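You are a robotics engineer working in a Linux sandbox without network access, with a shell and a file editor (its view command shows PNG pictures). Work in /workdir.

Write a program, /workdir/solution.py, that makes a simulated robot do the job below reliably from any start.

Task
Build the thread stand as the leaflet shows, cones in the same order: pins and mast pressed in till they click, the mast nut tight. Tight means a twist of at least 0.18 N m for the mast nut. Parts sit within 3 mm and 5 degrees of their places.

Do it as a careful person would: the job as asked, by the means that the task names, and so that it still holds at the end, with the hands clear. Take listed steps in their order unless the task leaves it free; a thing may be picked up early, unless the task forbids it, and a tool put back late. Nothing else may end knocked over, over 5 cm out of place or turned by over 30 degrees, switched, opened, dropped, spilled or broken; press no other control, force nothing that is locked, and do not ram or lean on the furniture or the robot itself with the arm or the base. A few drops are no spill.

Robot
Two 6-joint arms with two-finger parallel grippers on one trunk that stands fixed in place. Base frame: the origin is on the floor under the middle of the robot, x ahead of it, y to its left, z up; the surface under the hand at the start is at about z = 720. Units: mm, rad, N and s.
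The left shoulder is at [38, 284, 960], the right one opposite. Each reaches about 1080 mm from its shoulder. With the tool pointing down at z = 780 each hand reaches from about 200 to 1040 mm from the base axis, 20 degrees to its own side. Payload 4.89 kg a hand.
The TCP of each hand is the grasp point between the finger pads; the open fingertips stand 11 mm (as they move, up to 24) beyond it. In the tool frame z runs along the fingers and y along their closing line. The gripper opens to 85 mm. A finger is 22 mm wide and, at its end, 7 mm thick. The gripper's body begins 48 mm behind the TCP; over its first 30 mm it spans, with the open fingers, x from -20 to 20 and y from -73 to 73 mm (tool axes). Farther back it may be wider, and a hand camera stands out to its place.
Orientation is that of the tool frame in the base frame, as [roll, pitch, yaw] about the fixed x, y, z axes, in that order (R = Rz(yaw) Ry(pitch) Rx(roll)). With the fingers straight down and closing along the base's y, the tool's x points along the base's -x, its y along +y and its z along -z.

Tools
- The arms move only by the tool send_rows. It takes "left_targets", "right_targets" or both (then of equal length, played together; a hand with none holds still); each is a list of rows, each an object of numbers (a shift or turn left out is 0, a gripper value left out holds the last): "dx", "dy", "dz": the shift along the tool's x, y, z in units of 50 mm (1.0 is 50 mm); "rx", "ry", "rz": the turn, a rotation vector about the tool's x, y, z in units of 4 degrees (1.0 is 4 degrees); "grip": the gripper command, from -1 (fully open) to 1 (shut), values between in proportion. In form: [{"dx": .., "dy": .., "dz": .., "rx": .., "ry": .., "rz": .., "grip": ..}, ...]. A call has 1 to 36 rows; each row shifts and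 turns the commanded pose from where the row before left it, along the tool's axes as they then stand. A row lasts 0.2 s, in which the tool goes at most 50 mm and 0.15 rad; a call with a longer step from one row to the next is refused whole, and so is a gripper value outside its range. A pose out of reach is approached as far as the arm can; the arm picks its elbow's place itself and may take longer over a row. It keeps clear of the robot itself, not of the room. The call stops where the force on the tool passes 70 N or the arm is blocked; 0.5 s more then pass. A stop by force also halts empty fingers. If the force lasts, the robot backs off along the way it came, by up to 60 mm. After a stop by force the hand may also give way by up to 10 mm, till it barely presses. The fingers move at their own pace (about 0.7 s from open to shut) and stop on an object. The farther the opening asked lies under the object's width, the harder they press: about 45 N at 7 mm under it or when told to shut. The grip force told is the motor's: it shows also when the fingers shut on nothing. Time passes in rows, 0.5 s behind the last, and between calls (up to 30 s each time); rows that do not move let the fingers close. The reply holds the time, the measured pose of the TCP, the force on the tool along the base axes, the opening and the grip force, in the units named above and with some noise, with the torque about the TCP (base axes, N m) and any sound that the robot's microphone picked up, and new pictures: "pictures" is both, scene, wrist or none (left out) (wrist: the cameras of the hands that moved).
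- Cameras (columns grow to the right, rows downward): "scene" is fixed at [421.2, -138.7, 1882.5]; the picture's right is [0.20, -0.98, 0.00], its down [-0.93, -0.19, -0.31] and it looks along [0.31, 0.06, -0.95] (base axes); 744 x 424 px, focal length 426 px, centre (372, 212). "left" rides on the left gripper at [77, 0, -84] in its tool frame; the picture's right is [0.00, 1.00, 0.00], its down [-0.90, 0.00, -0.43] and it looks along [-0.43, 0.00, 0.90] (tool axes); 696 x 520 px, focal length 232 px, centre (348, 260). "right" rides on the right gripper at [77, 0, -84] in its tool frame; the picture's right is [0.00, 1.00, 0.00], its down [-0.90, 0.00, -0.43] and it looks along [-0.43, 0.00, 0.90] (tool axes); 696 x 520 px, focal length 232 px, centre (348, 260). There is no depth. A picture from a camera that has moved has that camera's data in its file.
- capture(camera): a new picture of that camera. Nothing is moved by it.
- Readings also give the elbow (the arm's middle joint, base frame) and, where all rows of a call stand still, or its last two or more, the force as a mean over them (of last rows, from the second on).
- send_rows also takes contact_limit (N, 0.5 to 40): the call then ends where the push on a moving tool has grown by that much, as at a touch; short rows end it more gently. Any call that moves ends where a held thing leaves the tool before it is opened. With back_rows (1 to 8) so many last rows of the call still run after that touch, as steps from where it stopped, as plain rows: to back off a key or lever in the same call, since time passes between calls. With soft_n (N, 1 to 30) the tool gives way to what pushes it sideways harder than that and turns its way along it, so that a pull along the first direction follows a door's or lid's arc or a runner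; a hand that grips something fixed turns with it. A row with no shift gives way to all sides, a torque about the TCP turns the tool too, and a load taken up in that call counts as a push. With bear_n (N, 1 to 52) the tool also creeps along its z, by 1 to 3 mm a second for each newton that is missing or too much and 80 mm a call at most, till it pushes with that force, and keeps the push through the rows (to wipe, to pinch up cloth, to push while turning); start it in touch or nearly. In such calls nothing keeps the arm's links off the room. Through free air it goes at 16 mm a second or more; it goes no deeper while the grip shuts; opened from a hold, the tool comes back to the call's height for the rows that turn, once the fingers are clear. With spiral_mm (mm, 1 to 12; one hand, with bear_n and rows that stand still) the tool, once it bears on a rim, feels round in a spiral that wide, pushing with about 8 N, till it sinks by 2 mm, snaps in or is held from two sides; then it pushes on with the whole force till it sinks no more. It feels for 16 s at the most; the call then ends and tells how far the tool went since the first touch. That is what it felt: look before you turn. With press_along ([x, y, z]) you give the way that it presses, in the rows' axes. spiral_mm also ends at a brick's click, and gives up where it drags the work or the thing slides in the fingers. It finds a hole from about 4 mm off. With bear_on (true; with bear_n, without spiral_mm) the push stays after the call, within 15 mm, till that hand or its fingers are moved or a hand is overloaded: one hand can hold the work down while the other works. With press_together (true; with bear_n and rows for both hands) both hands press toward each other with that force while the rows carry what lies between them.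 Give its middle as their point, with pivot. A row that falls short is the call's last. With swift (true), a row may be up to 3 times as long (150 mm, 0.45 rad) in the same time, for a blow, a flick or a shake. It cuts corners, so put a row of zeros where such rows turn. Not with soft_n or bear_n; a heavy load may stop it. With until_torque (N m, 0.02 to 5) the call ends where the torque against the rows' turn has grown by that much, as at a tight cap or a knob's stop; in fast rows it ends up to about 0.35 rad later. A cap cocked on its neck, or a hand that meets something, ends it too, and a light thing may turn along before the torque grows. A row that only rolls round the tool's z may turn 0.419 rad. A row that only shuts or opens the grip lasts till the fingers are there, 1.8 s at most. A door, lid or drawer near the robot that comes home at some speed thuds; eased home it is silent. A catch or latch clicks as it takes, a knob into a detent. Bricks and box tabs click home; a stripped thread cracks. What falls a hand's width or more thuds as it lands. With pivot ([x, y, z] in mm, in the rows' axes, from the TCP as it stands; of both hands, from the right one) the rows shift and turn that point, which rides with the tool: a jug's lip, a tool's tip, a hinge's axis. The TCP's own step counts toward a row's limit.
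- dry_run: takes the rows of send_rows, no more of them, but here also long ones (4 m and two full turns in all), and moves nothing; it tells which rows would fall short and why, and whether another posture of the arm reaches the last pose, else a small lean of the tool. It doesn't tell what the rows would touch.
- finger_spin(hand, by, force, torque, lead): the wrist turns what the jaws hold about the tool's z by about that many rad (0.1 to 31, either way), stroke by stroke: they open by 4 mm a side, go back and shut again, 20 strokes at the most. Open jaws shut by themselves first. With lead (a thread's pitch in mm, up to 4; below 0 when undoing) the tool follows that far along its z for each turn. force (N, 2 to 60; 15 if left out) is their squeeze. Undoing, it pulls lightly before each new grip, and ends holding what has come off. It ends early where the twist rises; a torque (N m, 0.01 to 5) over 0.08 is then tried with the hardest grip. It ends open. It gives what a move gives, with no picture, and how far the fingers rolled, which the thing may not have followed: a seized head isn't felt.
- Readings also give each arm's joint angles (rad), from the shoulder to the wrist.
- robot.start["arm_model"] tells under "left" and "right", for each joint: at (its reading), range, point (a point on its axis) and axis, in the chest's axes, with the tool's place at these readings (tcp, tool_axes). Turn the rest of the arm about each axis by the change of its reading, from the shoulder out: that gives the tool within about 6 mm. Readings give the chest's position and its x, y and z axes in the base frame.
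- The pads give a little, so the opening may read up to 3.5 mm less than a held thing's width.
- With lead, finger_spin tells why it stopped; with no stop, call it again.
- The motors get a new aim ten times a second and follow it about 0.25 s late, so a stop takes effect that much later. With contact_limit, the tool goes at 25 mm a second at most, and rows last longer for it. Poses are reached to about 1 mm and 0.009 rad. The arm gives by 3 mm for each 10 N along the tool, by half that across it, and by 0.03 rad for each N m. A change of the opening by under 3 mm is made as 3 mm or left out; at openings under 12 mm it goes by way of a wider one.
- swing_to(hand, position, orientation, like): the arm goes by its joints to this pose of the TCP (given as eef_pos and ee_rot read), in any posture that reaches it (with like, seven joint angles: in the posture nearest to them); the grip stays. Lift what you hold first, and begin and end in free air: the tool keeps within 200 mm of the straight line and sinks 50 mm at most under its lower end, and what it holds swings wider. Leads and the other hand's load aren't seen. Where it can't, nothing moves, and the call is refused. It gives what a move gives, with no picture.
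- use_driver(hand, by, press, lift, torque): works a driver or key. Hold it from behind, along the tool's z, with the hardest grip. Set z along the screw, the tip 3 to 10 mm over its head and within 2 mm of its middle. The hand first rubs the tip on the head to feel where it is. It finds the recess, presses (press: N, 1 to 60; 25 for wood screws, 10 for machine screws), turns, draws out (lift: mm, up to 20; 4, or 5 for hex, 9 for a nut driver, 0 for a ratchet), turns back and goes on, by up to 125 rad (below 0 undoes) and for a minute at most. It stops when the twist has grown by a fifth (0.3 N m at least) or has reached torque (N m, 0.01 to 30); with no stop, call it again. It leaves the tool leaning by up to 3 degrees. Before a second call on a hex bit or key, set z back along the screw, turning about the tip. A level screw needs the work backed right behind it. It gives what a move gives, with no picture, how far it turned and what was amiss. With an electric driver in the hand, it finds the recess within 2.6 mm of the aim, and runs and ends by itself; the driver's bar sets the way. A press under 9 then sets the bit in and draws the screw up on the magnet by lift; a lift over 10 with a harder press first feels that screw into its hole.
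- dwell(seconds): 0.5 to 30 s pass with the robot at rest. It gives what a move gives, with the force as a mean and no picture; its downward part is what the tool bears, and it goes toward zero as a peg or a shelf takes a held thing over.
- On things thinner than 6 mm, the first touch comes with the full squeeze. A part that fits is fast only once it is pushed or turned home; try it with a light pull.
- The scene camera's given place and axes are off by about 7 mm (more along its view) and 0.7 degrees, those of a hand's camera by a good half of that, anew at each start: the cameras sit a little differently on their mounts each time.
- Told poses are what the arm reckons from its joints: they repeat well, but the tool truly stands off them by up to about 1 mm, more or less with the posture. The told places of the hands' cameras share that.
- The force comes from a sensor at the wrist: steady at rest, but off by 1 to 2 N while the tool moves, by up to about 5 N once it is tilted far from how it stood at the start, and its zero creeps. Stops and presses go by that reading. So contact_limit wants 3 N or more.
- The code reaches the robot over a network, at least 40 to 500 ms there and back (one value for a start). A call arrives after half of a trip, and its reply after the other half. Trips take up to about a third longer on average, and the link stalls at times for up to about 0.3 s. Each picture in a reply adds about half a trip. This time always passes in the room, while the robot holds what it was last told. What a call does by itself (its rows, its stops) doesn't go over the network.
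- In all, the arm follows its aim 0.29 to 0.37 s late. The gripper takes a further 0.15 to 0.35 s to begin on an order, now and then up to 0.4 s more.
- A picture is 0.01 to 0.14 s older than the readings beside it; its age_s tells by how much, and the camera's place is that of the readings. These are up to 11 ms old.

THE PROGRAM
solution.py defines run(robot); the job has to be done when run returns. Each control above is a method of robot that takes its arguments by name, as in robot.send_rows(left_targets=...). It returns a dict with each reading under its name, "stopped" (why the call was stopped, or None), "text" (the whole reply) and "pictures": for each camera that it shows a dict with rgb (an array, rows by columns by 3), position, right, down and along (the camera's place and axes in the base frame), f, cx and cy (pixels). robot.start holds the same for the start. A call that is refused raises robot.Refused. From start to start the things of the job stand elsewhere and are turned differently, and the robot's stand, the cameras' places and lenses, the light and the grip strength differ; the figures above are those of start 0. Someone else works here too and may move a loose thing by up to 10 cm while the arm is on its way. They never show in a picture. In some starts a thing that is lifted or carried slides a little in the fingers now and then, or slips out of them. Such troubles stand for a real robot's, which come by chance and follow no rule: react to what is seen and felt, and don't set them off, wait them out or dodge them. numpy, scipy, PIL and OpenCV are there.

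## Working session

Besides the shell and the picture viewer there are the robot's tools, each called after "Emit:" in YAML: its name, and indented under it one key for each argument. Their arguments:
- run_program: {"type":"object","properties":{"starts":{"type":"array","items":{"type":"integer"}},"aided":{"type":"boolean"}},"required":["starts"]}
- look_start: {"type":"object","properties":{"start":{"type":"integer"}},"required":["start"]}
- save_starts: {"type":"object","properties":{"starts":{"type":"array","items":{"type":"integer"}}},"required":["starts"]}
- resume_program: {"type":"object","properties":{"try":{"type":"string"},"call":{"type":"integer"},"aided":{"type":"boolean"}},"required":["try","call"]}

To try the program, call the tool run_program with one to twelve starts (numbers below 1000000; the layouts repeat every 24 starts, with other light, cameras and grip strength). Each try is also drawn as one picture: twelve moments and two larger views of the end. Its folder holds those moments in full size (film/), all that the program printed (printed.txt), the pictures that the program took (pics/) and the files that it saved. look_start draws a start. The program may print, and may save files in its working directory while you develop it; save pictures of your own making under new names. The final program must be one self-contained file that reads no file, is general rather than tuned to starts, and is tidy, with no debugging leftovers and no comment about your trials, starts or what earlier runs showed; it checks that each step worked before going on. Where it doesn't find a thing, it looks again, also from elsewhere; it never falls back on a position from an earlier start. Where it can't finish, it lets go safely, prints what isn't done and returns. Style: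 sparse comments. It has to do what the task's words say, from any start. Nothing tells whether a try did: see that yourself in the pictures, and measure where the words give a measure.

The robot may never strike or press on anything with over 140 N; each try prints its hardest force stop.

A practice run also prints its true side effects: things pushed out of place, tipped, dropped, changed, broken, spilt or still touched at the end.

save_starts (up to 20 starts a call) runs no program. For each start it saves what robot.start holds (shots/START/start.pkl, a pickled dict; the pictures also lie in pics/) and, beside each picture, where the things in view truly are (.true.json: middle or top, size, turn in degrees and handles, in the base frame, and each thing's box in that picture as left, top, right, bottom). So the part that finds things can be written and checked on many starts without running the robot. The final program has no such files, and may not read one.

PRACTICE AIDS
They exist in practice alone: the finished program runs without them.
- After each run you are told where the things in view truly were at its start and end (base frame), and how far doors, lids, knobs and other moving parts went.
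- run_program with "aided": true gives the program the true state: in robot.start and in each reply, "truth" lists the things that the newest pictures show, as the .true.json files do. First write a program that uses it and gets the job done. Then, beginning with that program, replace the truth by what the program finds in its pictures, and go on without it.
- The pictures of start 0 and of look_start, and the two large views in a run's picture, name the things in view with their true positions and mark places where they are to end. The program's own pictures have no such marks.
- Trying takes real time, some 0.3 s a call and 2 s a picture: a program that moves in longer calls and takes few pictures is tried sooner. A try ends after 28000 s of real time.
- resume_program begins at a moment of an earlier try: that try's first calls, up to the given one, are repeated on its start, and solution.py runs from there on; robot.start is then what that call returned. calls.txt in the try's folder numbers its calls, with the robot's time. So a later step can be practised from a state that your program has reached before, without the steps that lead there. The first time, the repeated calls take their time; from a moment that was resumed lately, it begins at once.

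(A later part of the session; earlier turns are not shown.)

```bash
cd /workdir && cat src/d_find.py
```

```text
CONE_TONES = {"brown": (-1.0, 0.28, 0.31), "blue": (-0.66, -0.3, -0.31),
              "yellow": (-0.2, 0.26, 1.2), "white": (0.05, 0.02, 0.06)}


def tint(red, yellow, slack):
    return lambda _, r, y: np.exp(-((r - red) / slack) ** 2 - ((y - yellow) / (1.5 * slack)) ** 2)


def redness(light, red, yellow):
    return step_up(red, 0.45, 0.8)


def brassiness(light, red, yellow):
    return step_up(yellow, 0.5, 0.85)


def feltiness(light, red, yellow):
    return step_up(-light, 0.3, 0.55) * tint(0, 0, 0.12)(light, red, yellow)


def darkness(light, red, yellow):
    return step_up(-light, 0.2, 0.5) * tint(0, 0, 0.25)(light, red, yellow)


def creaminess(light, red, yellow):
    return step_up(light, -0.1, 0.15) * tint(0.03, 0.15, 0.06)(light, red, yellow)


def woodiness(light, red, yellow):
    return tint(0.28, 0.48, 0.15)(light, red, yellow)


def paperiness(light, red, yellow):
    return step_up(light, -0.15, 0.1) * step_up(yellow, 0.01, 0.06) * step_up(-yellow, -0.3, -0.2)


def gleam(pixels):
    """Light streaks up to that wide, as run along a steel pin."""
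    kernel = cv2.getStructuringElement(cv2.MORPH_ELLIPSE, (int(pixels) | 1,) * 2)
    return lambda light, *_: step_up(cv2.morphologyEx(cv2.GaussianBlur(light, (0, 0), 0.8), cv2.MORPH_TOPHAT, kernel),
                                     0.04, 0.25)


def bareness(light, red, yellow):
    return (abs(light) < 0.4) * (abs(red) < 0.1) * (abs(yellow) < 0.1)


def within(r0, r1):
    return lambda x, y: (np.hypot(x, y) >= r0) & (np.hypot(x, y) < r1)


def boxed(half_x, half_y, rim=0, gap=2):
    inside = lambda x, y, more: (abs(x) < half_x + more) & (abs(y) < half_y + more)
    return lambda x, y: inside(x, y, rim) & ~inside(x, y, gap) if rim else inside(x, y, 0)


def nearest(views, point):
    """The closest views that show the point, all from one hand."""
    views = sorted((v for v in views if v.shows(point)), key=lambda v: norm(v.eye - point))
    return [v for v in views if v.arm is views[0].arm][:2]


def colour_of(cone, views):
    points = cone.to_world(np.outer(np.arange(15, 90, 10), UP))
    tones = [np.stack([view.sample(t, points[None])[0] for t in view.tones()], 1)[view.shows(points)] for view in views]
    tone = np.median(np.concatenate(tones + [np.zeros((1, 3))]), 0)
    return min(CONE_TONES, key=lambda name: norm((tone - CONE_TONES[name]) * [0.2, 1, 0.7]))


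def find_upright(kind, views, plan, z):
    """All round parts of this kind that stand on the level z, the best match first."""
    if kind is CONE:
        ring = plan.stencil(16, lambda x, y: within(10.8, 15)(x, y) + 0.5 * within(15, 30)(x, y))
        score = plan.blend(views, lightness, z + 116, ring)
    else:
        feature, level, hole, radius = {HOLDER: (redness, 22, 0, 19), NUT: (brassiness, 10, 0, 14),
                                        PAD: (feltiness, 7, 8, 28)}[kind]
        score = plan.contrast(plan.blend(views, feature, z + level), radius + 14,
                              within(hole, radius), within(radius + 3, radius + 12))
    found = []
    for xy, _ in plan.peaks(score, 0.33, 35):
        thing, match = fit(nearest(views, np.r_[xy, z + kind.height]), Thing(kind, np.r_[xy, z]))
        if match > 0.42:
            thing.colour = colour_of(thing, views) if kind is CONE else ""
            found.append((match, thing))
    return [thing for _, thing in sorted(found, key=lambda f: -f[0])]


def pad_board(pads, z):
    """The board and its pedestals, from the pads that lie on them."""
    things = [Thing(PEDESTAL, np.r_[pad.p[:2], z]) for pad in pads]
    if len(pads) == 4:
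        corners = np.array([pad.p[0] + 1j * pad.p[1] for pad in pads])
        middle = corners.mean()
        yaw = np.angle(-((corners - middle) ** 4).sum()) / 4
        things.append(Thing(BOARD, np.array([middle.real, middle.imag, z]), spin(yaw)))
    return things


def find_slab(kind, views, plan, z):
    """The base or the rack."""
    slab = kind.pieces[0]
    half_x, half_y, _ = slab.half
    image = plan.blend(views, creaminess if kind is BASE else woodiness, z + slab.z_top)
    score, yaw = plan.best_turns(image, np.hypot(half_x, half_y) + 20, boxed(half_x, half_y),
                                 boxed(half_x, half_y, 16), range(-90, 90, 3))
    for xy, cell in plan.peaks(score, 0.25, 100, 2):
        near = nearest(views, np.r_[xy, z + slab.z_top])
        fits = [fit(near, Thing(kind, np.r_[xy, z], spin(yaw[cell] + turn)), (8, 5, 3, 2, 1.5))
                for turn in ((0,) if kind is BASE else (0, np.pi))]
        thing, match = max(fits, key=lambda f: f[1])
        if match > 0.45:
            return thing


def find_leaflet(views, plan, z, base):
    """By the step from the table to the paper along its lower edge."""
    image = plan.blend(views, paperiness, z) * (plan.xy[..., 0] > base.p[0] + 60)
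    strip = lambda x, y: (x > 0) & (x < 32) & (abs(y) < 212)
    around = lambda x, y: (x > -24) & (x < 32) & (abs(y) < 270) & ~((x > 0) & (abs(y) < 220))
    score, yaw = plan.best_turns(image, 272, strip, around, range(-30, 31, 2))
    for xy, cell in plan.peaks(score, 0.15, 100, 1):
        return fit(views, Thing(LEAFLET, np.r_[xy, z], spin(yaw[cell])), (20, 12, 6, 3))[0]


def look_of(part):
    if part.kind is CONE:
        return tint(*CONE_TONES[part.colour][1:], 0.25)
    return {PAD: feltiness, HOLDER: redness, GUIDE: darkness, NUT: brassiness}.get(part.kind, tint(0, 0.05, 0.3))


def guess_strays(part, views, bench):
    """Poses in which a part like this may have come to rest, each with a score."""
    plan, guesses = Plan(((bench.wall + 430) / 2, 0), ((bench.wall - 390) / 2, 780)), []
    for posture, floor in itertools.product(part.kind.postures, (0, 18)):
        half_x, half_y, half_z = np.ptp(part.kind.skin @ posture.T, axis=0) / 2
        image = plan.blend(views, look_of(part), bench.z + floor + half_z)
        score, yaw = plan.best_turns(image, np.hypot(half_x, half_y) + 22, boxed(half_x, half_y),
                                     boxed(half_x, half_y, 20, 9), np.arange(0, 180, min(300 / half_x, 15)))
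        for xy, cell in plan.peaks(score, 0.14, 50, 5 + int(half_x / 25)):
            turns = (0, np.pi) if half_x > 40 else np.radians(np.arange(0, 360, 30))
            for guess in (bench.rest(part, posture, xy, yaw[cell] + turn) for turn in turns):
                if not any(norm(guess.p - g.p) < 3 and norm((guess.R - g.R)[:, 2 if g.kind.round else slice(3)]) < 0.1
                           for _, g in guesses):
                    guesses.append((score[cell], guess))
    return guesses


def novelty(thing, news):
    """How much the pictures have changed where the thing's upper part would show."""
    points = thing.skin[thing.skin[:, 2] > thing.middle[2]]
    changes = [view.sample(view.fresh.astype(np.float32), points[None])[0][view.shows(points)] for view in news]
    return np.concatenate(changes + [[0.3]]).mean()


def trace_pin(guess, views, bench, spread, unseen=0.0):
    """Lays a pin on the gleam near the guess; spread gives how far along, across and up (mm), in yaw and in slope."""
    known = hulls_of(*[t for t in bench.things if t.kind in PARTS + (LEAFLET,) and t is not guess])
    images = [np.where(v.hand | v.cover(known), unseen, gleam(2 + 10 * v.f / norm(v.eye - guess.middle))(*v.tones()))
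              for v in views]
    images = [cv2.GaussianBlur(image, (0, 0), 1) for image in images]
    along, weights = np.r_[np.linspace(-42, 42, 15), -57, -50, 50, 57], np.r_[np.ones(15), -np.ones(4) / 2] / 15
    yaw, rng = np.arctan2(guess.axis[1], guess.axis[0]), np.random.default_rng(0)
    poses = np.r_[0, 0, 0, yaw, np.arcsin(guess.axis[2])] + spread * rng.normal(size=(4000, 5))
    for shrink in 0.6 ** np.arange(2, 10):
        axes = heading(poses[:, 3]) * np.cos(poses[:, 4:]) + UP * np.sin(poses[:, 4:])
        points = (guess.middle + poses[:, :3] @ spin(yaw).T)[:, None] + axes[:, None] * along[:, None]
        points[..., 2] += np.maximum(bench.ground(points[:, :15]) + 5 - points[:, :15, 2], 0).max(1, keepdims=True)
        match = np.mean([view.sample(image, points + 2.5 * UP) for view, image in zip(views, images)], 0) @ weights
        best = np.argsort(0.008 * points[:, 7, 2] - match)[:30]
        poses = np.repeat(poses[best], 40, 0) + shrink * np.array(spread) * rng.normal(size=(1200, 5))
    axis = axes[best[0]]
    side = unit(np.cross(UP, axis))
    return Thing(PIN, points[best[0], 7] - 45 * axis, np.c_[np.cross(side, axis), side, axis]), match[best[0]]


def refit(thing, views, bench, blockers=()):
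    """Corrects the pose of a thing that should be about where it was."""
    if thing.kind is PIN:
        return trace_pin(thing, views, bench, (3, 3, 0, 0.04, 0), 0.4)
    found = fit(views, thing, blockers=blockers)
    if found[1] < 0.4 and not thing.upright:  # it may have rolled
        found = fit(views, thing, (16, 10, 6, 3, 1.5), blockers=blockers)
    return found


def racked_mast(rack, fitted):
    """The mast as it leans in the rack. A lean towards its narrow sides is left out: the jaws will right that."""
    upright = Thing(MAST, rack.at(0, RACK_MAST, RACK_FLOOR), rack.R)
    leans = [np.zeros(3), *CIRCLE[::6] * [5, 8, 0], *CIRCLE[::3] * [9, 15, 0]]
    found, match = max((fitted(in_hole(upright, lean), (14, 9, 6, 3, 1.5), in_hole, (5, 5, 5)) for lean in leans),
                       key=lambda f: f[1])
    upright.R = spin(found.yaw)
    mast = in_hole(upright, np.array([0, 100 * pitch_of(found, found.yaw), 0]))
    mast.on = rack
    return mast, match + 0.04


def recognise(guesses, views, bench, turns=1):
    """The guess that suits the views best, fitted to them, and how well it does.

    A long part is tried all along its line, in up to that many of the ways in which it may be turned."""
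    if not views:
        return guesses[0], 0.0
    low = min(guess.middle[2] for guess in guesses)
    blockers = [t for t in bench.things if t.kind in PARTS and t.at(0, 0, t.kind.height)[2] > low + 10]

    def fitted(guess, reaches=(10, 6, 3, 1.5), *freedom):
        return fit(views, guess, reaches, *freedom, blockers=blockers, strict=True)

    fits, loose = [], [guess for guess in guesses if not guess.on]
    for guess in [guess for guess in guesses if guess.on]:
        if guess.kind is MAST and guess.on.kind is RACK:
            fits.append(racked_mast(guess.on, fitted))
            continue
        exposed, bias = (Thing(PIN_TOP, guess.p), -0.05) if guess.kind is PIN else (guess, 0.04)
        found, match = fitted(exposed, (8, 5, 3, 1.5))
        fits.append((guess, (match + bias) * (apart(found.p, guess.p) < 9)))
    if loose and loose[0].kind is PIN:
        traced = [trace_pin(guess, views, bench, (18, 9, 6, 0.2, 0.25)) for guess in loose[:3]]
        for spread in ((25, 9, 6, 0.2, 0.25), (20, 3, 3, 0.05, 0.1)):
            traced.append(trace_pin(max(traced, key=lambda f: f[1])[0], views, bench, spread))
        fits += [(pin, match - 0.2) for pin, match in traced]
    elif loose:
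        flat = sorted(map(fitted, loose), key=lambda f: -f[1])
        distinct = [a for i, (a, _) in enumerate(flat) if all(norm(a.R - b.R) > 1 for b, _ in flat[:i])]
        for best in distinct[:turns]:
            line = heading(best.lengthwise)
            length = np.ptp(best.skin @ line)
            for slide in np.arange(9, 0.4 * length * (length > 80), 9):
                flat += [fitted(best.shifted(s * slide * line)) for s in (-1, 1)]
        for level, _ in sorted(flat, key=lambda f: -f[1])[:6]:
            part, match = fitted(level, (5, 3, 2, 1.5), in_space, (10,) * 6)
            if (part.skin[:, 2] - bench.ground(part.skin, -2)).min() > -4 and norm(part.middle - level.middle) < 25:
                fits.append((part, match - 0.07))
        fits += flat
    return max(fits, key=lambda f: f[1])
```

```bash
cd /workdir && cat src/e_plan.py
```

```text
# ---------------------------------------------------------------- planning

@dataclass(eq=False)
class Grip:
    width: float  # between the pads
    floor: float  # how far down the part the fingertips reach, from its underside
    leans: tuple  # of the hand against the part's axis, in degrees
    turn: float = 0.0  # the hand's yaw against the part's
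    pinch: float = 13.0  # how far under its width the jaws are sent
    give: float = 4.0  # how far the part and the pads yield
    cost: float = 0.0
    shift: float = 0.0  # off the middle of a bar
    play: float = 20.0  # how much wider than the part the jaws open

    @property
    def opening(self):
        return self.width + self.play


@dataclass
class Way:
    """How an arm can hold a part where it stands."""
    cost: float
    arm: Arm = None
    part: Thing = None
    hold: tuple = None  # grip and lean
    q: np.ndarray = None


@dataclass
class Seat:
    level: float  # of the part's underside over the table
    entry: float  # how far the part slides on or in
    hover: float  # the height over the seat at which it is brought
    caught: float  # the height under which it must have found its way
    dip: float  # a try that ends so much lower than another has found it, too
    step: float  # between tries round the aim


HEADROOM = 290
LEANS = (0, 10, 20, 30, 40, 50, 58, 66)
GRIPS = {
    BASE: [Grip(26, 27, (0,), ACROSS)],
    PIN: [Grip(10, 48, LEANS + (76, 100, 125)), Grip(10, 28, (50, 66, 90), cost=2),
          Grip(10, 66, (50, 66, 90), cost=2), Grip(10, 0, (90, 125), cost=4),
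          *[Grip(10, floor, (50, 90), cost=7, play=10) for floor in (0, 28, 48, 66)]],
    PAD: [Grip(56, -3, (0, 10, 20, 30, 50), pinch=8, give=11, play=12)],
    HOLDER: [Grip(24, 25.5, LEANS), Grip(40, 4, (45, 60, 90, 135), cost=4)],
    CONE: [Grip(29.5, 101.5, LEANS), Grip(49, 55, (50, 66, 90, 120), give=6, cost=4)],
    MAST: [Grip(18, 150, (45, 55, 66), play=46), Grip(18, 150, (45, 55, 66), cost=2),
           Grip(10, 150, (45, 55, 66), ACROSS, cost=3),
           *[Grip(width, floor, (60, 90, 125), turn, cost=3 + abs(floor - 110) / 20, play=16)
             for width, turn in ((18, 0), (10, ACROSS)) for floor in (10, 60, 110, 175)]],
    GUIDE: [Grip(22, -6, (0, 10, 20, 30, 40), ACROSS),
            *[Grip(22, -6, (0, 30, 55), ACROSS, cost=6, shift=y, play=12) for y in (-130, -70, 70, 130)]],
    NUT: [Grip(27.6, 3, (0, 10, 20, 30, 40, 50)), Grip(27.6, -3, (90, 125, 140), cost=3),
          Grip(27.6, -3, (25, 45, 65, 115, 135, 160), cost=8, play=10)],
    FINGERTIPS: [Grip(0, 1.5, (0, 20, 35, 50, 65), play=0)],
}
SEATS = {PIN: Seat(6, 12, 44, 8, 5.5, 3), PAD: Seat(18, 78, 92, 25, 50, 3), HOLDER: Seat(25, 71, 85, 16, 50, 2.2),
         CONE: Seat(25, 71, 85, 16, 50, 3.5), MAST: Seat(18.5, 26, 58, 18, 12, 2.5),
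         GUIDE: Seat(233.5, 21, 35, 4, 15, 1.3), NUT: Seat(243.5, 11, 22, 9, 4.2, 1.5)}


def holds_for(kind):
    return [(grip, np.radians(lean)) for grip in GRIPS[kind]
            for lean in sorted({s * lean for lean in grip.leans for s in (1, -1)})]


def pitch_of(part, yaw):
    """How far the part's axis is tipped towards the heading."""
    return np.arctan2(heading(yaw) @ part.axis, part.axis[2])


def closing_line(part, grip):
    """The line along which the jaws must close, or None if any level one will do."""
    if not part.kind.round:
        return part.R @ heading(grip.turn + np.pi / 2)
    return unit(np.cross(UP, part.axis)) if abs(part.axis[2]) < 0.98 else None


def squared_up(part, grip, yaw):
    """The yaw nearest to this one at which the pads lie flat on the part."""
    line = closing_line(part, grip)
    return yaw if line is None else yaw + wrap(np.arctan2(-line[0], line[1]) - yaw, np.pi)


def as_held(part, grip, arm):
    """The part in the tool's frame, once the jaws have centred it."""
    local, side = part.seen_from(arm.p, arm.R), np.array([0, 1.0, 0])
    along = max(grip.floor, 0) + 11
    axis = unit(local.axis * (1 - side))
    return Thing(part.kind, local.at(0, 0, along) * (1 - side) - along * axis,
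                 np.c_[np.cross(side, axis), side, axis] @ spin(-grip.turn), part.colour)


def holding(arm, place, yaw, height):
    """The pose that holds the arm's load at this height over a place."""
    if not place.kind.round or not place.upright:
        yaw = squared_up(place, arm.hold[0], yaw)
    lean = np.arctan2(-arm.held.axis[0], -arm.held.axis[2])
    q = np.array([0, 0, 0, yaw, wrap(lean - pitch_of(place, yaw))])
    return moved(q, place.p + height * UP - tool_axes(q) @ arm.held.p)


def backed_off(q, distance):
    """Away from a grasp, such that the camera keeps a clear view of the part."""
    return np.where(q[..., 4:] > 0, moved(q, distance * UP), withdrawn(q, distance))


class Bench:
    """What is known to stand on the table."""

    def __init__(self):
        self.z, self.wall, self.things = 720.0, np.inf, []
        self.seats = []  # the parts still to be mounted, as they are to stand, in their order
        self.failed = []  # poses at which something went wrong
        self.suspects = []  # where a lost part may be

    def all(self, kind):
        return [thing for thing in self.things if thing.kind is kind]

    def one(self, kind):
        return next(iter(self.all(kind)), None)

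    def loose(self, kind):
        return [thing for thing in self.all(kind) if not thing.mounted]

    def fill(self, seat):
        self.seats.remove(seat)
        self.things.append(seat)

    def put(self, thing, found):
        """Notes where the thing was found; what it carries goes along."""
        for rider in self.things + self.seats:
            if rider.on is thing:
                self.put(rider, rider.seen_from(thing.p, thing.R).carried(found.p, found.R))
        thing.p, thing.R = found.p, found.R

    def having(self, things):
        bench = copy.copy(self)
        bench.things = things
        return bench

    def ground(self, points, margin=0.0):
        """The level of what lies under the points."""
        level = np.full(points.shape[:-1], self.z)
        for thing in self.things:
            if thing.kind in FLAT or thing.kind is PAD and thing.mounted:
                near = apart(points, thing.p) < thing.kind.radius + margin
                local = (points[near] - thing.p) @ thing.R
                for piece in thing.kind.pieces:
                    top = thing.p[2] + piece.high[0, 2]
                    level[near] = np.maximum(level[near], (piece.beside(local) < margin) * top)
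        return level

    def rest(self, part, posture, xy, yaw):
        """A part like this one, let down over xy till it lies as low as it can."""
        turns = np.array([spin(yaw) @ pitched(slope) @ posture for slope in np.radians(np.arange(-24, 24.1, 0.5))])
        half = UP * part.kind.height / 2
        points = np.einsum("sij,nj->sni", turns, part.kind.skin - half) + np.r_[xy, 0]
        levels = (self.ground(points, -3) - points[..., 2]).max(1)
        k = levels.argmin()
        return Thing(part.kind, np.r_[xy, levels[k]] - turns[k] @ half, turns[k], part.colour)

    def spheres(self, arm, q, width, load=None):
        links, local = arm.links(q), hand_spheres(width)
        if load is not None:
            local = np.r_[local, np.c_[load.skin, np.zeros(len(load.skin))]]
        hand = q[..., None, :3] + np.einsum("...ij,kj->...ki", links["axes"], local[:, :3])
        fore = [links["bend"] + (links["elbow"] - links["bend"]) * s for s in np.linspace(0, 0.6, 5)]
        limb = np.stack([(links["wrist"] + links["bend"]) / 2, links["bend"] - 30 * links["link"],
                         fore[0] + links["outward"] * 60, *[point + links["outward"] * 127 for point in fore]], -2)
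        return np.concatenate([hand, limb], -2), np.r_[local[:, 3], 52, 52, 56, [62] * len(fore)]

    def clearance(self, arm, q, width, load=None):
        """Empty fingertips may come down on the table and on flat things; the rest of the arm may not."""
        centres, radii = self.spheres(arm, q, width, load)
        radii = np.broadcast_to(radii, centres.shape[:-1])
        tips = (radii < 10) & (load is None)
        gaps = np.minimum(np.where(tips, np.inf, centres[..., 2] - self.z), self.wall - centres[..., 0])
        for thing in self.things + self.suspects:
            near = ((centres - thing.p) ** 2).sum(-1) < (thing.kind.radius + radii + 40) ** 2
            least = np.where(tips[near] & (thing.kind in FLAT), radii[near] + 3, -np.inf)
            gaps[near] = np.minimum(gaps[near], np.maximum(thing.distance(centres[near]), least))
        return (gaps - radii).min(-1)

    def rate(self, arm, path, width):
        """The cost of working along paths of poses, each from the pose path[0]."""
        links, q = arm.links(path), path[0]
        ok = links["ok"].all(0) & (abs(links["roll"]).max(0) < MAX_ROLL - 0.08) & (abs(q[..., 4]) < 1.4)
        gap = np.full(ok.shape, -1.0)
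        gap[ok] = self.clearance(arm, path[:, ok], width).min(0)
        cost = (np.maximum(24 - gap, 0) / 10) ** 2 + (np.maximum(links["stretch"].max(0) - 780, 0) / 20) ** 2
        cost += 2 * abs(q[..., 4]) + 0.1 * abs(links["roll"][0])
        for failed in self.failed:
            cost += 3 * np.exp(-(((q - failed) / [50, 50, 50, 0.5, 0.4]) ** 2).sum(-1))
        return np.where(gap > 2, cost, np.inf)

    def grasp_poses(self, part, grip, yaws, leans):
        """Poses by lean and yaw in which the part's axis runs across the pads, and which of them reach it."""
        lean, pitch = np.array(leans)[:, None, None], pitch_of(part, yaws)[:, None]
        q = np.zeros((len(leans), len(yaws), 5))
        q[..., 3], q[..., 4:] = yaws, wrap(lean - pitch)
        axes = tool_axes(q)
        depth = 8.8 * np.clip(lean / 0.8, -1, 1) * abs(np.cos(lean))
        depth += np.clip(grip.width / 3, 6, 13) * np.sign(lean) * step_up(np.arcsin(abs(np.sin(lean))), 0.8, 1.6)
        tip = part.at(0, grip.shift, 0) + part.axis * (grip.floor + 11 * abs(np.sin(lean)))
        tip = tip + depth * (heading(yaws) * np.cos(pitch) - UP * np.sin(pitch))
        q[..., :3] = tip - fingertip(grip.width) * axes[..., 2]
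        outline = np.einsum("...ij,kj->...ki", axes, finger_points(grip.width, grip.opening))
        points = np.concatenate([backed_off(q, far)[..., None, :3] + outline for far in (0, 15, 30)], -2)
        others = self.having([t for t in self.things if t.kind is not PEDESTAL or apart(t.p, part.p) > 6])
        lift = np.maximum(others.ground(points, 1.5) + 1 - points[..., 2], 0).max(-1)
        q[..., 2] += lift
        taken = part.at(0, grip.shift, min(grip.floor + 11, part.kind.height))
        return q, (lift == 0) | (points[..., 2].min(-1) + lift < taken[2] - 2.2)

    def rise(self, part):
        """How far the part must go straight up to come free."""
        threaded = any(t.kind in PRESSED and t.mounted and apart(t.p, part.p) < 8 for t in self.things)
        return SEATS[part.kind].hover if part.kind in PRESSED or threaded and part.kind in SEATS else 20

    def ways(self, arm, part, holds, placing=False):
        """The best way for each of the holds."""
        around = self.having([t for t in self.things if t is not part and not (t.mounted and apart(t.p, part.p) < 6)])
        rise, ways = self.rise(part), []
        for grip, group in itertools.groupby(holds, key=lambda hold: hold[0]):
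            leans, line = [lean for _, lean in group], closing_line(part, grip)
            yaws = arm.bearing(part.p) + np.radians(np.arange(-180, 181, 12))
            askew = 0 * yaws
            if line is not None:
                askew = np.repeat((0,) if placing or part.kind not in PARTS else (-2, -1, 0, 1, 2), 3)
                yaws = squared_up(part, grip, arm.bearing(part.p)) + np.resize((-np.pi, 0, np.pi), len(askew))
                yaws += askew * np.radians(14 if part.kind.round else 8)
            q, ok = self.grasp_poses(part, grip, yaws, leans)
            away = withdrawn(q, self.way_out(part)) if placing else backed_off(q, 70)
            path = np.stack([q, moved(q, UP * rise / 2), moved(q, UP * rise), (q + away) / 2, away])
            cost = around.rate(arm, path, grip.opening) + grip.cost + (1.2 if part.kind.round else 3) * askew ** 2
            if part.mounted:
                ok &= (abs(q[..., 4]) < {NUT: 0.01, PAD: 0.6}.get(part.kind, 1.4)) & (grip.shift == 0)
            ok &= (cost < np.inf) & (line is None or abs(line[2]) < 0.6)
            ok[ok] = around.clearance(arm, q[ok], grip.width) > 0
            cost[~ok] = np.inf
            ways += [Way(c.min(), arm, part, (grip, lean), poses[c.argmin()]) for c, poses, lean in zip(cost, q, leans)]
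        return ways

    @staticmethod
    def way_out(part):
        return {MAST: 45, NUT: 22}.get(part.kind, 30)

    def transfer(self, arms, parts, places):
        """The cheapest pair of ways, to take and to give, that brings a part to a place of its colour."""
        best, holds = (Way(np.inf), Way(np.inf)), holds_for(parts[0].kind)
        for arm in arms:
            takes = [way for part in parts for way in self.ways(arm, part, holds) if way.cost < np.inf]
            usable = [hold for hold in holds if any(take.hold == hold for take in takes)]
            gives = [way for place in places for way in self.ways(arm, place, usable, True)]
            pairs = [(a, b) for a in takes for b in gives if a.hold == b.hold and a.part.colour == b.part.colour]
            best = min([best] + pairs, key=total_cost)
        return best

    def shoves(self, arm, part):
        """Ways to push a part clear of what hems it in, with shut fingertips, each with its stroke."""
        around, skin = self.having([t for t in self.things if t is not part]), part.skin

        def room(shift):
            points = skin + shift + UP
            return np.min([self.wall - points[:, 0]] + [t.distance(points) for t in around.things], 0)

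        def worth(stroke):
            free = min(room(stroke * share).min() for share in np.linspace(0.1, 1, 8)) > min(room(0).min(), 0) - 1
            return min(np.percentile(room(stroke), 55), 30) / 2 - stroke[0] / 60 - norm(stroke) / 60 if free else -np.inf

        for face in part.lengthwise + ACROSS * np.arange(4):
            stroke = max((far * heading(face) for far in (45, 90, 135, 180)), key=worth)
            back = skin[skin @ heading(face) < (skin @ heading(face)).min() + 1.5]
            for offset in range(-8, 9, 2) if worth(stroke) > -np.inf else ():
                p = np.r_[back[:, :2].mean(0), back[:, 2].min()] + spin(face) @ [-20, offset, 0]
                tips = Thing(FINGERTIPS, p, spin(face + ACROSS))
                for way in self.ways(arm, tips, holds_for(FINGERTIPS)):
                    if way.cost < np.inf:
                        path = between(way.q, moved(way.q, stroke + 12 * heading(face)), 25)
                        cost = way.cost + around.rate(arm, path[:, None], 0)[0] + abs(offset) / 3 - worth(stroke)
                        yield Way(cost, arm, part, q=way.q), path[-1, :3] - way.q[:3]

    def free_spots(self, part, views):
        """Places on the bare table where the part can be put down."""
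        plan = Plan((self.one(BASE).p[0] - 80, 0), (230, 420), 10.0)
        room = np.min([t.distance(plan.level(self.z + 3)) for t in self.things if t is not part], 0)
        room = np.minimum(room, 100) * (cv2.erode(plan.blend(views, bareness, self.z), np.ones((5, 5))) > 0.6)
        bias = 0.04 * apart(plan.xy, np.array([600, 0])) + 0.03 * apart(plan.xy, part.p)
        for posture in part.kind.postures[:2]:
            half_x, half_y, _ = np.ptp(part.kind.skin @ posture.T, axis=0) / 2
            yaws = (0,) if posture is STANDING else np.radians((0, 45, 90, 135) if part.kind is GUIDE else (90, 180, 270))
            for yaw in yaws:
                shape = plan.stencil(half_x + 20, boxed(half_x + 5, half_y + 5), yaw) > 0.3
                least = cv2.erode(room, shape.astype(np.uint8), borderValue=0)
                for xy, _ in plan.peaks(np.where(least > 25, least + 50 - bias, 0), 1, 90, 10 // len(yaws)):
                    yield self.rest(part, posture, xy, yaw)

    def vantage(self, arm, point, direction, nearest):
        """The way to look down at the point from that side, from as near as is safe."""
        height, yaw, tilt = np.meshgrid(nearest + np.array([0, 50, 110, 180, 260]),
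                                        arm.bearing(point) + np.radians(np.arange(-150, 151, 30)),
                                        (-0.6, -0.3, 0, 0.3, 0.6), indexing="ij")
        sight = height[..., None] * (UP + 0.45 * heading(direction))
        q = np.concatenate([point + sight, np.stack([yaw, tilt], -1)], -1)
        axes = tool_axes(q)
        q[..., :3] -= axes @ CAMERA
        x, y, z = np.moveaxis(np.einsum("...ij,...i->...j", axes, -sight), -1, 0)
        cost = self.rate(arm, q[None], 85) + height / 60 + 0.5 * abs(yaw - arm.bearing(point))
        line = point + sight[..., None, :] * np.linspace(0.15, 0.8, 14)[:, None]
        cost += 4 * (np.min([t.distance(line) for t in self.things], 0).min(-1) < 6)
        cost[(x < -0.45 * z) | (x > 0.1 * z) | (abs(y) > 0.8 * z) | (q[..., 2] < self.z + 70)] = np.inf
        best = np.unravel_index(cost.argmin(), cost.shape)
        return Way(cost[best], arm, q=q[best])

    def climb(self, arm, q, level):
        """Up from q till the hand is that high over the table, drawing in where the arm is too short."""
        centres, radii = self.spheres(arm, q, arm.width)
        rise = max(self.z + level - (centres[:, 2] - radii).min(), 0)
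        poses, inward = [q], -heading(arm.bearing(q))
        for _ in range(int(np.ceil(rise / 30))):
            q = moved(q, UP * rise / np.ceil(rise / 30))
            for _ in range(40):
                if arm.links(q)["stretch"] < MAX_STRETCH - 4:
                    break
                q = moved(q, 4 * inward)
            poses.append(q)
        return poses

    def route(self, arm, goal, width):
        """A free way for an empty hand: the corners up and across, the corners down, and its least clearance."""
        routes, detours = [], ((0, 1), (80, 1), (200, 1), (120, 0), (-120, 0))
        for level, (pull, tilt) in itertools.product((150, 200, HEADROOM), detours):
            out, down = self.climb(arm, arm.aim, level), self.climb(arm, goal, level)[::-1]
            across = [moved(q, -pull * heading(arm.bearing(q))) * [1, 1, 1, 1, tilt] for q in (out[-1], down[0]) if pull]
            corners = out + across + down
            poses = np.concatenate([between(a, b, 14, 0.07) for a, b in zip(corners, corners[1:])])
            gaps, strained = self.clearance(arm, poses, width), ~arm.links(poses)["ok"][5:]
            cost = (np.maximum(30 - gaps, 0) ** 2).sum() + 1e4 * ((gaps < 1).sum() + strained.sum()) + 8 * len(poses)
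            routes.append((cost, out[1:] + across + down[:1], down[1:], gaps[2:-2].min(initial=np.inf)))
        return min(routes, key=lambda route: route[0])[1:]

    def low_route(self, arm, goal):
        """The corners of a way that keeps the load low and clear of everything, and its least clearance."""
        routes = []
        for lag, dip in ((1, 0), (4, 0), (0.3, 0), (1, 1)):
            routes.append(self.lattice_route(arm, goal, lag, dip))
            if routes[-1][1] > 2:
                break
        return max(routes, key=lambda route: route[1])

    def lattice_route(self, arm, goal, lag, dip, cell=25.0):
        """With a lag over 1 the hand tilts late on its way; with a dip it stands upright halfway."""
        rise = round((goal[2] - arm.aim[2]) / cell)
        line = np.r_[[arm.aim], between(arm.aim, moved(goal, -UP * rise * cell), cell, 0.12)]
        share = np.linspace(0, 1, len(line))
        line[:, 4] = (arm.aim[4] + (goal[4] - arm.aim[4]) * share ** lag) * (1 - dip * np.sin(np.pi * share))
        aside = heading(np.arctan2(*(goal - arm.aim)[1::-1]) + np.pi / 2)
        floors = list(range(min(rise, 0) - 4, max(rise, 0) + 8))
        q = line[:, None, None] + [[np.r_[cell * (j * aside + k * UP), 0, 0] for k in floors] for j in range(-7, 8)]
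        heights = q[..., 2] + (tool_axes(q)[..., 2, :] @ arm.held.skin.T).min(-1) - self.z
        gaps, open_ = np.full(heights.shape, -99.0), arm.links(q)["ok"] & (heights > 0)
        gaps[open_] = self.clearance(arm, q[open_], arm.width, arm.held)
        cost = 1 + abs(heights) / 40 + (np.maximum(30 - gaps, 0) / 6) ** 2 + 500 * (gaps < 6)
        nodes = cheapest_path(q * [1, 1, 1, 200, 200], cost, (0, 7, floors.index(0)), (len(line) - 1, 7, floors.index(rise)))
        return q[nodes][1:], gaps[nodes][1:-1].min(initial=np.inf)


def cheapest_path(points, cost, start, goal):
    """The indices of the path through a lattice that costs least, at this cost per length."""
    cells, edges = np.indices(cost.shape).reshape(3, -1).T, []
    for step in itertools.product((-1, 0, 1), repeat=3):
        a = cells[((cells + step >= 0) & (cells + step < cost.shape)).all(1)]
        a, b = tuple(a.T), tuple((a + step).T)
        edges.append([(norm(points[a] - points[b], axis=1) + 0.1) * (cost[a] + cost[b]),
                      np.ravel_multi_index(a, cost.shape), np.ravel_multi_index(b, cost.shape)])
    weights, a, b = (np.concatenate(column) for column in zip(*edges))
    onward = dijkstra(coo_matrix((weights, (a, b))), indices=np.ravel_multi_index(goal, cost.shape),
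                      return_predecessors=True)[1]
    path = [np.ravel_multi_index(start, cost.shape)]
    while onward[path[-1]] >= 0:
        path.append(onward[path[-1]])
    return np.unravel_index(path, cost.shape)


def cheapest(ways):
    return min(ways, key=lambda way: way.cost, default=Way(np.inf))


def total_cost(ways):
    return sum(way.cost for way in ways)
```

```bash
cd /workdir && sed -n 1,340p src/f_job.py
```

```text
# ---------------------------------------------------------------- the job

# Poses of the left hand, z over the table; the right hand mirrors them.
STATIONS = ((640, 430, 340, 0, 0), (620, 110, 340, 0, 0), (800, 90, 340, 0, 0), (830, 400, 340, 0, 0),
            (930, 480, 340, 2.7, -0.35), (930, 160, 340, 2.5, -0.35))
MORE_STATIONS = ((500, 200, 340, 0, 0), (740, 260, 340, 0, 0), (700, 600, 340, 0, 0), (900, 330, 340, 2.6, -0.2))
HOME = (480, 600, 370, 0, 0)
CHECK_POSES = ((0, 0, 210), (0, 0.45, 180), (1.5, 0.1, 180), (2.6, 0, 220), (-1.5, 0.1, 180), (-0.3, -0.25, 180))
BENEATH = {HOLDER: (PIN_TOP, SEATS[PIN].level), MAST: (SOCKET, 0),
           GUIDE: (MAST, SEATS[MAST].level), NUT: (GUIDE, SEATS[GUIDE].level)}
PECKS = ((0, 0), (1, 0), (-1, 0), (0, 1), (0, -1), (2, 0), (-2, 0), (1, 1), (-1, -1), (1, -1), (-1, 1), (3, 0), (-3, 0))
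NUT_TORQUE = 0.3
PATIENCE, SEARCHES = 30, 4  # steps without a part being mounted, and searches in vain


class Hands:
    """Moving, looking, taking and putting down."""

    def __init__(self, robot):
        self.robot, self.bench = robot, Bench()
        self.arms = [Arm(robot, side) for side in ("left", "right")]
        self.duds = []  # places where a part was sought or gripped in vain
        self.attempts = 0  # at mounting the part in hand

    def move(self, arm, *corners, **options):
        """Returns whether the hand touched something."""
        stopped = arm.follow(*corners, **options)
        if stopped and "as much as was asked" not in stopped: note("stop", stopped[:90], arm.p, arm.force)  #DEV
        if arm.held and not arm.gripping():
            arm.wait(1)
            if not arm.gripping():
                lost, arm.held = arm.load(), None
                note("LOST", lost, lost.p, arm.width, arm.squeeze, arm.reply.get("heard"))  #DEV
                arm.jaws(arm.hold[0].opening)
                self.ascend(arm)
                raise Trouble(f"the {lost} slipped out of the fingers")
        if arm.held and "left the tool" in str(stopped) and len(corners) == 1:  # it only slid
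            return self.move(arm, *corners, **options)
        if stopped and "contact_limit" not in options:
            raise Trouble(f"the {arm.side} arm was stopped: {stopped}")
        return bool(stopped)

    def ascend(self, arm):
        """Straight up, till the hand is over anything that may stand on the table."""
        self.move(arm, *self.bench.climb(arm, arm.aim, HEADROOM))

    def station(self, arm, pose):
        return moved(np.array(pose) * [1, arm.sign, 1, arm.sign, 1], self.bench.z * UP)

    def park(self, *arms):
        for arm in arms:
            if norm(arm.p - self.station(arm, HOME)[:3]) > 20:
                across, down, gap = self.bench.route(arm, self.station(arm, HOME), arm.width)
                self.cross(arm, across + down, gap)

    def cross(self, arm, corners, gap, **options):
        """Follows a planned way, feeling along it if it is tight."""
        if gap < 3: note("tight route", gap, arm.q, corners[-1])  #DEV
        if gap < -8 or self.move(arm, *corners, **options, **({"contact_limit": 8} if gap < 0 else {})):
            raise Trouble(f"something is in the way of the {arm.side} arm")
        arm.anchor()

    def travel(self, arm, goal, width):
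        """Takes an empty hand to a place over the goal; returns the corners of the way down."""
        self.park(*[other for other in self.arms if other is not arm])
        across, down, gap = self.bench.route(arm, goal, max(width, arm.width))
        self.cross(arm, across, gap)
        if abs(width - arm.width) > 3:
            arm.jaws(width)
        return down or [goal]

    def go(self, arm, goal, width=85):
        self.move(arm, *self.travel(arm, goal, width))

    def carry(self, arm, goal):
        self.cross(arm, *self.bench.low_route(arm, goal), step=26)

    def look(self, arm):
        return View(arm.picture(), arm)

    def look_from(self, arm, q):
        self.go(arm, q)
        return self.look(arm)

    def locate(self, thing, view):
        """Refits a thing that should be in view, or what carries it."""
        bench, thing = self.bench, thing.on or thing
        found, match = refit(thing, [view], bench, [t for t in bench.things if t.on is thing])
        note("locate", thing, found.p - thing.p, wrap(found.yaw - thing.yaw) * 100, match)  #DEV
        if thing.kind is BASE and match < 0.65:
            found = find_slab(BASE, [view], Plan(thing.p[:2], (340, 340), 4.0), thing.p[2])
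            if found and mismatch(found, thing) > 6:
                bench.put(thing, found)
                raise Trouble("the base has moved")
        elif match > 0.4 and mismatch(found, thing) < 25:
            bench.put(thing, found)
        else:
            if thing.kind in PARTS:
                bench.things.remove(thing)
            raise Trouble(f"the {thing} is not where it was")

    def reach_for(self, way, width):
        """Takes the fingers down to the way's pose, as corrected by two looks at the part."""
        arm, part, before = way.arm, way.part, copy.copy(way.part)
        self.bench.failed.append(way.q)
        down = self.travel(arm, backed_off(way.q, 70), width)
        self.locate(part, self.look(arm))
        self.move(arm, *down)
        arm.anchor()
        self.locate(part, self.look(arm))
        turn = part.R @ before.R.T
        q = np.r_[part.p + turn @ (way.q[:3] - before.p), way.q[3] + np.arctan2(turn[1, 0], turn[0, 0]), way.q[4]]
        self.move(arm, backed_off(q, 55))
        arm.idle_force = arm.force
        touched = self.move(arm, q, contact_limit=6)
        note("reach", part, arm.side, q, arm.p - q[:3], touched, arm.force)  #DEV
        if norm(arm.p - q[:3]) > 4:
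            self.move(arm, backed_off(q, 70))
            raise Trouble(f"the hand met something on its way to the {part}")
        if touched:
            self.relax(arm)

    def grasp(self, way):
        bench, arm, part, grip = self.bench, way.arm, way.part, way.hold[0]
        self.reach_for(way, grip.opening)
        arm.jaws(max(grip.width - grip.pinch, 0))
        arm.shut_width = arm.width
        note("grasp", part, arm.width, arm.squeeze, arm.force)  #DEV
        if not (arm.gripping() and -grip.give < arm.width - grip.width < 2.5):
            arm.jaws(grip.opening)
            self.move(arm, backed_off(arm.aim, 70))
            if part.kind in PARTS:
                bench.things.remove(part)
                self.duds.append(part.middle)
            raise Trouble(f"the fingers did not close on the {part}")
        bench.failed.pop()

    def pick(self, way):
        arm, part = way.arm, way.part
        self.grasp(way)
        arm.held, arm.hold = as_held(part, way.hold[0], arm), way.hold
        self.bench.things.remove(part)
        self.attempts = 0
        self.move(arm, moved(arm.aim, self.bench.rise(part) * (part.axis if part.on else UP)))

    def lower(self, arm, place):
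        """Lowers the load till it touches; returns its height over the place."""
        self.move(arm, moved(arm.aim, UP * (place.p[2] - arm.load().p[2] - 2)), contact_limit=5)
        note("lower", arm.load().p - place.p, arm.force, arm.clicked)  #DEV
        return arm.load().p[2] - place.p[2]

    def push(self, arm, force):
        """Pushes down till the force has grown by that much, unless a click has been heard."""
        if not arm.clicked:
            self.move(arm, moved(arm.aim, -UP * (12 + force / 2)), step=2, contact_limit=force)
            note("push", arm.p, arm.force, arm.clicked)  #DEV

    def relax(self, arm):
        """Takes the push off the work."""
        for _ in range(3):
            push = arm.force[2] - arm.idle_force[2]
            if push < 3:
                break
            self.move(arm, moved(arm.aim, UP * push / 2.2))
        arm.sync()

    def release(self, arm, part):
        arm.held = None
        self.relax(arm)
        arm.jaws(arm.hold[0].width + 12)
        self.move(arm, withdrawn(arm.aim, self.bench.way_out(part)))

    def put_down(self, way):
        arm, spot = way.arm, way.part
        self.carry(arm, holding(arm, spot, way.q[3], 25))
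        arm.idle_force = arm.force
        self.lower(arm, spot)
        self.bench.things.append(spot)
        self.release(arm, spot)


class Stocktaker(Hands):
    """Finding out where everything is, at the start and after a mishap."""

    def __init__(self, robot):
        super().__init__(robot)
        self.base = Thing(BASE, np.zeros(3))
        self.bench.seats = [
            Thing(kind, np.array([0.0, y, SEATS[kind].level]), colour=colour * (kind is CONE), on=self.base, mounted=True)
            for kind in PARTS for y, colour in zip((0,) if kind in (MAST, GUIDE, NUT) else PLACES, CONE_ORDER)]
        self.views, self.stock = [], []  # the last survey in which all was accounted for, and what it showed
        self.strays, self.futile = [], 0  # parts found again, and searches in a row that left one missing

    def sweep(self, arm, stations):
        return [self.look_from(arm, self.station(arm, pose)) for pose in stations]

    def survey(self, stations=STATIONS):
        return [view for arm in self.arms for view in self.sweep(arm, stations)]

    def check_camera(self, arm):
        """Surveys the arm's side and calibrates its camera on the guide."""
        z, views = self.bench.z, self.sweep(arm, STATIONS)
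        table = Plan((700, 0), (250, 400), 10).level(z)
        arm.table_colour = np.median([np.median(v.sample(v.rgb, table)[v.shows(table)], 0) for v in views[:4]], 0)
        guide = find_guide(views, Plan(), z + 18) or find_guide(self.sweep(arm, MORE_STATIONS), Plan(), z + 18)
        if guide is None:
            raise Trouble("the guide was not found")
        bearing = arm.bearing(guide.p)
        spot = (arm.shoulder + heading(bearing) * min(apart(guide.p, arm.shoulder), 740))[:2]
        self.go(arm, np.r_[spot, z + 340, bearing, 0])
        close = []
        for yaw, tilt, height in CHECK_POSES:
            self.move(arm, np.r_[spot, z + height, bearing + yaw, tilt])
            close.append(self.look(arm))
        self.move(arm, np.r_[spot, z + 340, bearing, 0])
        arm.camera_fix, eyelets = calibrate(close, guide)
        arm.table = eyelets - 28
        for view in views:
            view.refresh()
        self.views += views
        note("camera", arm.side, arm.camera_fix, arm.table)  #DEV
        dev.pickle.dump({a.side: (a.camera_fix, a.table or 720, a.table_colour) for a in self.arms}, open("cal.pkl", "wb"))  #DEV

    def missing(self):
        """The seats for which no part is known."""
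        parts = [t for kind in PARTS for t in self.bench.loose(kind)] + [arm.held for arm in self.arms if arm.held]
        names, seats = [str(part) for part in parts], []
        for seat in self.bench.seats:
            if str(seat) in names:
                names.remove(str(seat))
            else:
                seats.append(seat)
        return seats

    def take_stock(self):
        """Finds the kit as it is laid out at the start."""
        bench = self.bench
        bench.z = np.mean([arm.table for arm in self.arms])
        self.find_kit(self.views)
        if self.missing() or not bench.one(LEAFLET):
            self.find_kit(self.views + self.survey(MORE_STATIONS))
        if not (bench.one(BASE) and bench.one(RACK)):
            self.views = self.survey()
            raise Trouble("the base or the rack was not found")
        self.remember(self.views)

    def find_kit(self, views):
        bench, z, coarse, fine = self.bench, self.bench.z, Plan(cell=4.0), Plan()
        base, rack = find_slab(BASE, views, coarse, z), find_slab(RACK, views, coarse, z)
        bench.things = []
        if not (base and rack):
            return
        bench.put(self.base, base)
        bench.things += [self.base, rack] + self.rack_places(PIN, rack) + self.rack_places(MAST, rack)
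        leaflet = find_leaflet(views, coarse, z, base)
        for kind in (PAD, HOLDER, CONE, NUT):
            for part in find_upright(kind, views, fine, z + 18 * (kind is PAD)):
                printed = leaflet and leaflet.distance(part.p) < 10
                twice = any(apart(t.p, part.p) < 25 for t in bench.things if t.kind in PARTS)
                if str(part) in map(str, self.missing()) and not (printed or twice):
                    bench.things.append(part)
        bench.things += pad_board(bench.all(PAD), z)
        guide = find_guide(views, fine, z + 18)
        if guide:
            guide = fit(nearest(views, guide.p), guide, (3, 2, 1.5))[0]
            bench.things += [guide, Thing(CRADLE, guide.at(0, 0, -18), guide.R)]
            bench.things += [Thing(TRESTLE, guide.at(0, y, -18), guide.R) for y in (-82, 82)]
        bench.wall = max([t.p[0] + 45 for t in bench.things] + [leaflet.p[0] + 150 if leaflet else rack.p[0] + 200])
        bench.things += [leaflet] if leaflet else []

    @staticmethod
    def rack_places(kind, rack):
        holes = {PIN: RACK_PINS, MAST: (RACK_MAST,)}.get(kind, ())
        return [Thing(kind, rack.at(0, y, RACK_FLOOR), rack.R, on=rack) for y in holes]

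    def remember(self, views):
        self.views, self.stock = views, [copy.copy(thing) for thing in self.bench.things]
        note("stock", [(str(t), t.p[:2].round()) for t in self.stock if t.kind in PARTS + (BASE,) and not t.mounted], "missing", list(map(str, self.missing())))  #DEV

    def review(self):
        """Looks the table over again, and searches for the parts that are not where they were."""
        bench, views = self.bench, self.survey()
        for thing in list(bench.things):
            if thing.kind in PARTS + (BASE, RACK) and not thing.on:
                blockers = [t for t in bench.things if t.kind in PARTS and t is not thing]
                found, match = refit(thing, nearest(views, thing.middle), bench, blockers)
                if thing.kind in PARTS:
                    if match < 0.25:
                        note("pruned", thing, thing.p, match)  #DEV
                        bench.things.remove(thing)
                elif match > 0.6:
                    bench.put(thing, found)
                else:
                    bench.put(thing, find_slab(thing.kind, views, Plan(cell=4.0), bench.z) or thing)
        for seat in self.missing():
            self.seek(seat, views, self.views)
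        if self.missing():
            more = self.survey(MORE_STATIONS)
            for seat in self.missing():
                self.seek(seat, more, [])
        self.futile = self.futile + 1 if self.missing() else 0
        if not self.missing():
            self.remember(views)

    def berths(self, wanted):
        """The holes and posts into or onto which a part like this may have fallen."""
        bench = self.bench
        places = self.rack_places(wanted.kind, bench.one(RACK))
        if wanted.kind is bench.seats[0].kind:
            places += [Thing(s.kind, s.p, s.R, wanted.colour, s.on) for s in bench.seats if s.kind is wanted.kind]
        return [place for place in places if all(apart(place.p, t.p) > 6 for t in bench.all(wanted.kind))]

    def seek(self, wanted, views, earlier):
        bench = self.bench
        known = [t for t in bench.things if t.kind in PARTS + (LEAFLET,)]
        gone = [t for t in self.stock if t.kind in PARTS and not any(
            k.kind is t.kind and norm(k.p - t.p) < 4 for k in known)]
        news = [view.news(old, gone, known) for view, old in itertools.zip_longest(views, earlier)]
        berths = self.berths(wanted)
        guesses = guess_strays(wanted, news, bench) + [(novelty(place, news) - 0.3, place) for place in berths]
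        guesses, leads = sorted(guesses, key=lambda g: -g[0]), []
        while guesses:
            score, spot = guesses[0][0], guesses[0][1].middle
            near = [guess for _, guess in guesses if apart(guess.middle, spot) < 35]
            guesses = [g for g in guesses if g[1] not in near]
            part, match = recognise(near, nearest(views, spot), bench)
            leads.append(((score + 2 * match) * 0.65 ** sum(apart(spot, dud) < 35 for dud in self.duds), part, near))
        leads.sort(key=lambda lead: -lead[0])
        leads = [a for i, a in enumerate(leads) if all(apart(a[1].middle, b[1].middle) > 20 for b in leads[:i])]
        note("guesses", wanted, [(p.middle.round(), round(float(s), 2)) for s, p, _ in leads[:6]])  #DEV
        suspects = [lead[1] for lead in leads[:5]] + [Thing(SHEAF, t.p) if t.kind is MAST else t for t in berths]
        best, found = 0.55, None
        for score, part, near in leads[:3]:
            part, match = recognise([part] + near, self.inspect(part, suspects), bench, 4)
            note("recognised", part, part.middle, part.axis.round(2).tolist(), match, score, bool(part.on))  #DEV
            if match > 0.37 - 0.05 * self.futile and match + score / 4 > best:
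                best, found = match + score / 4, part
            if best > 0.75:
```

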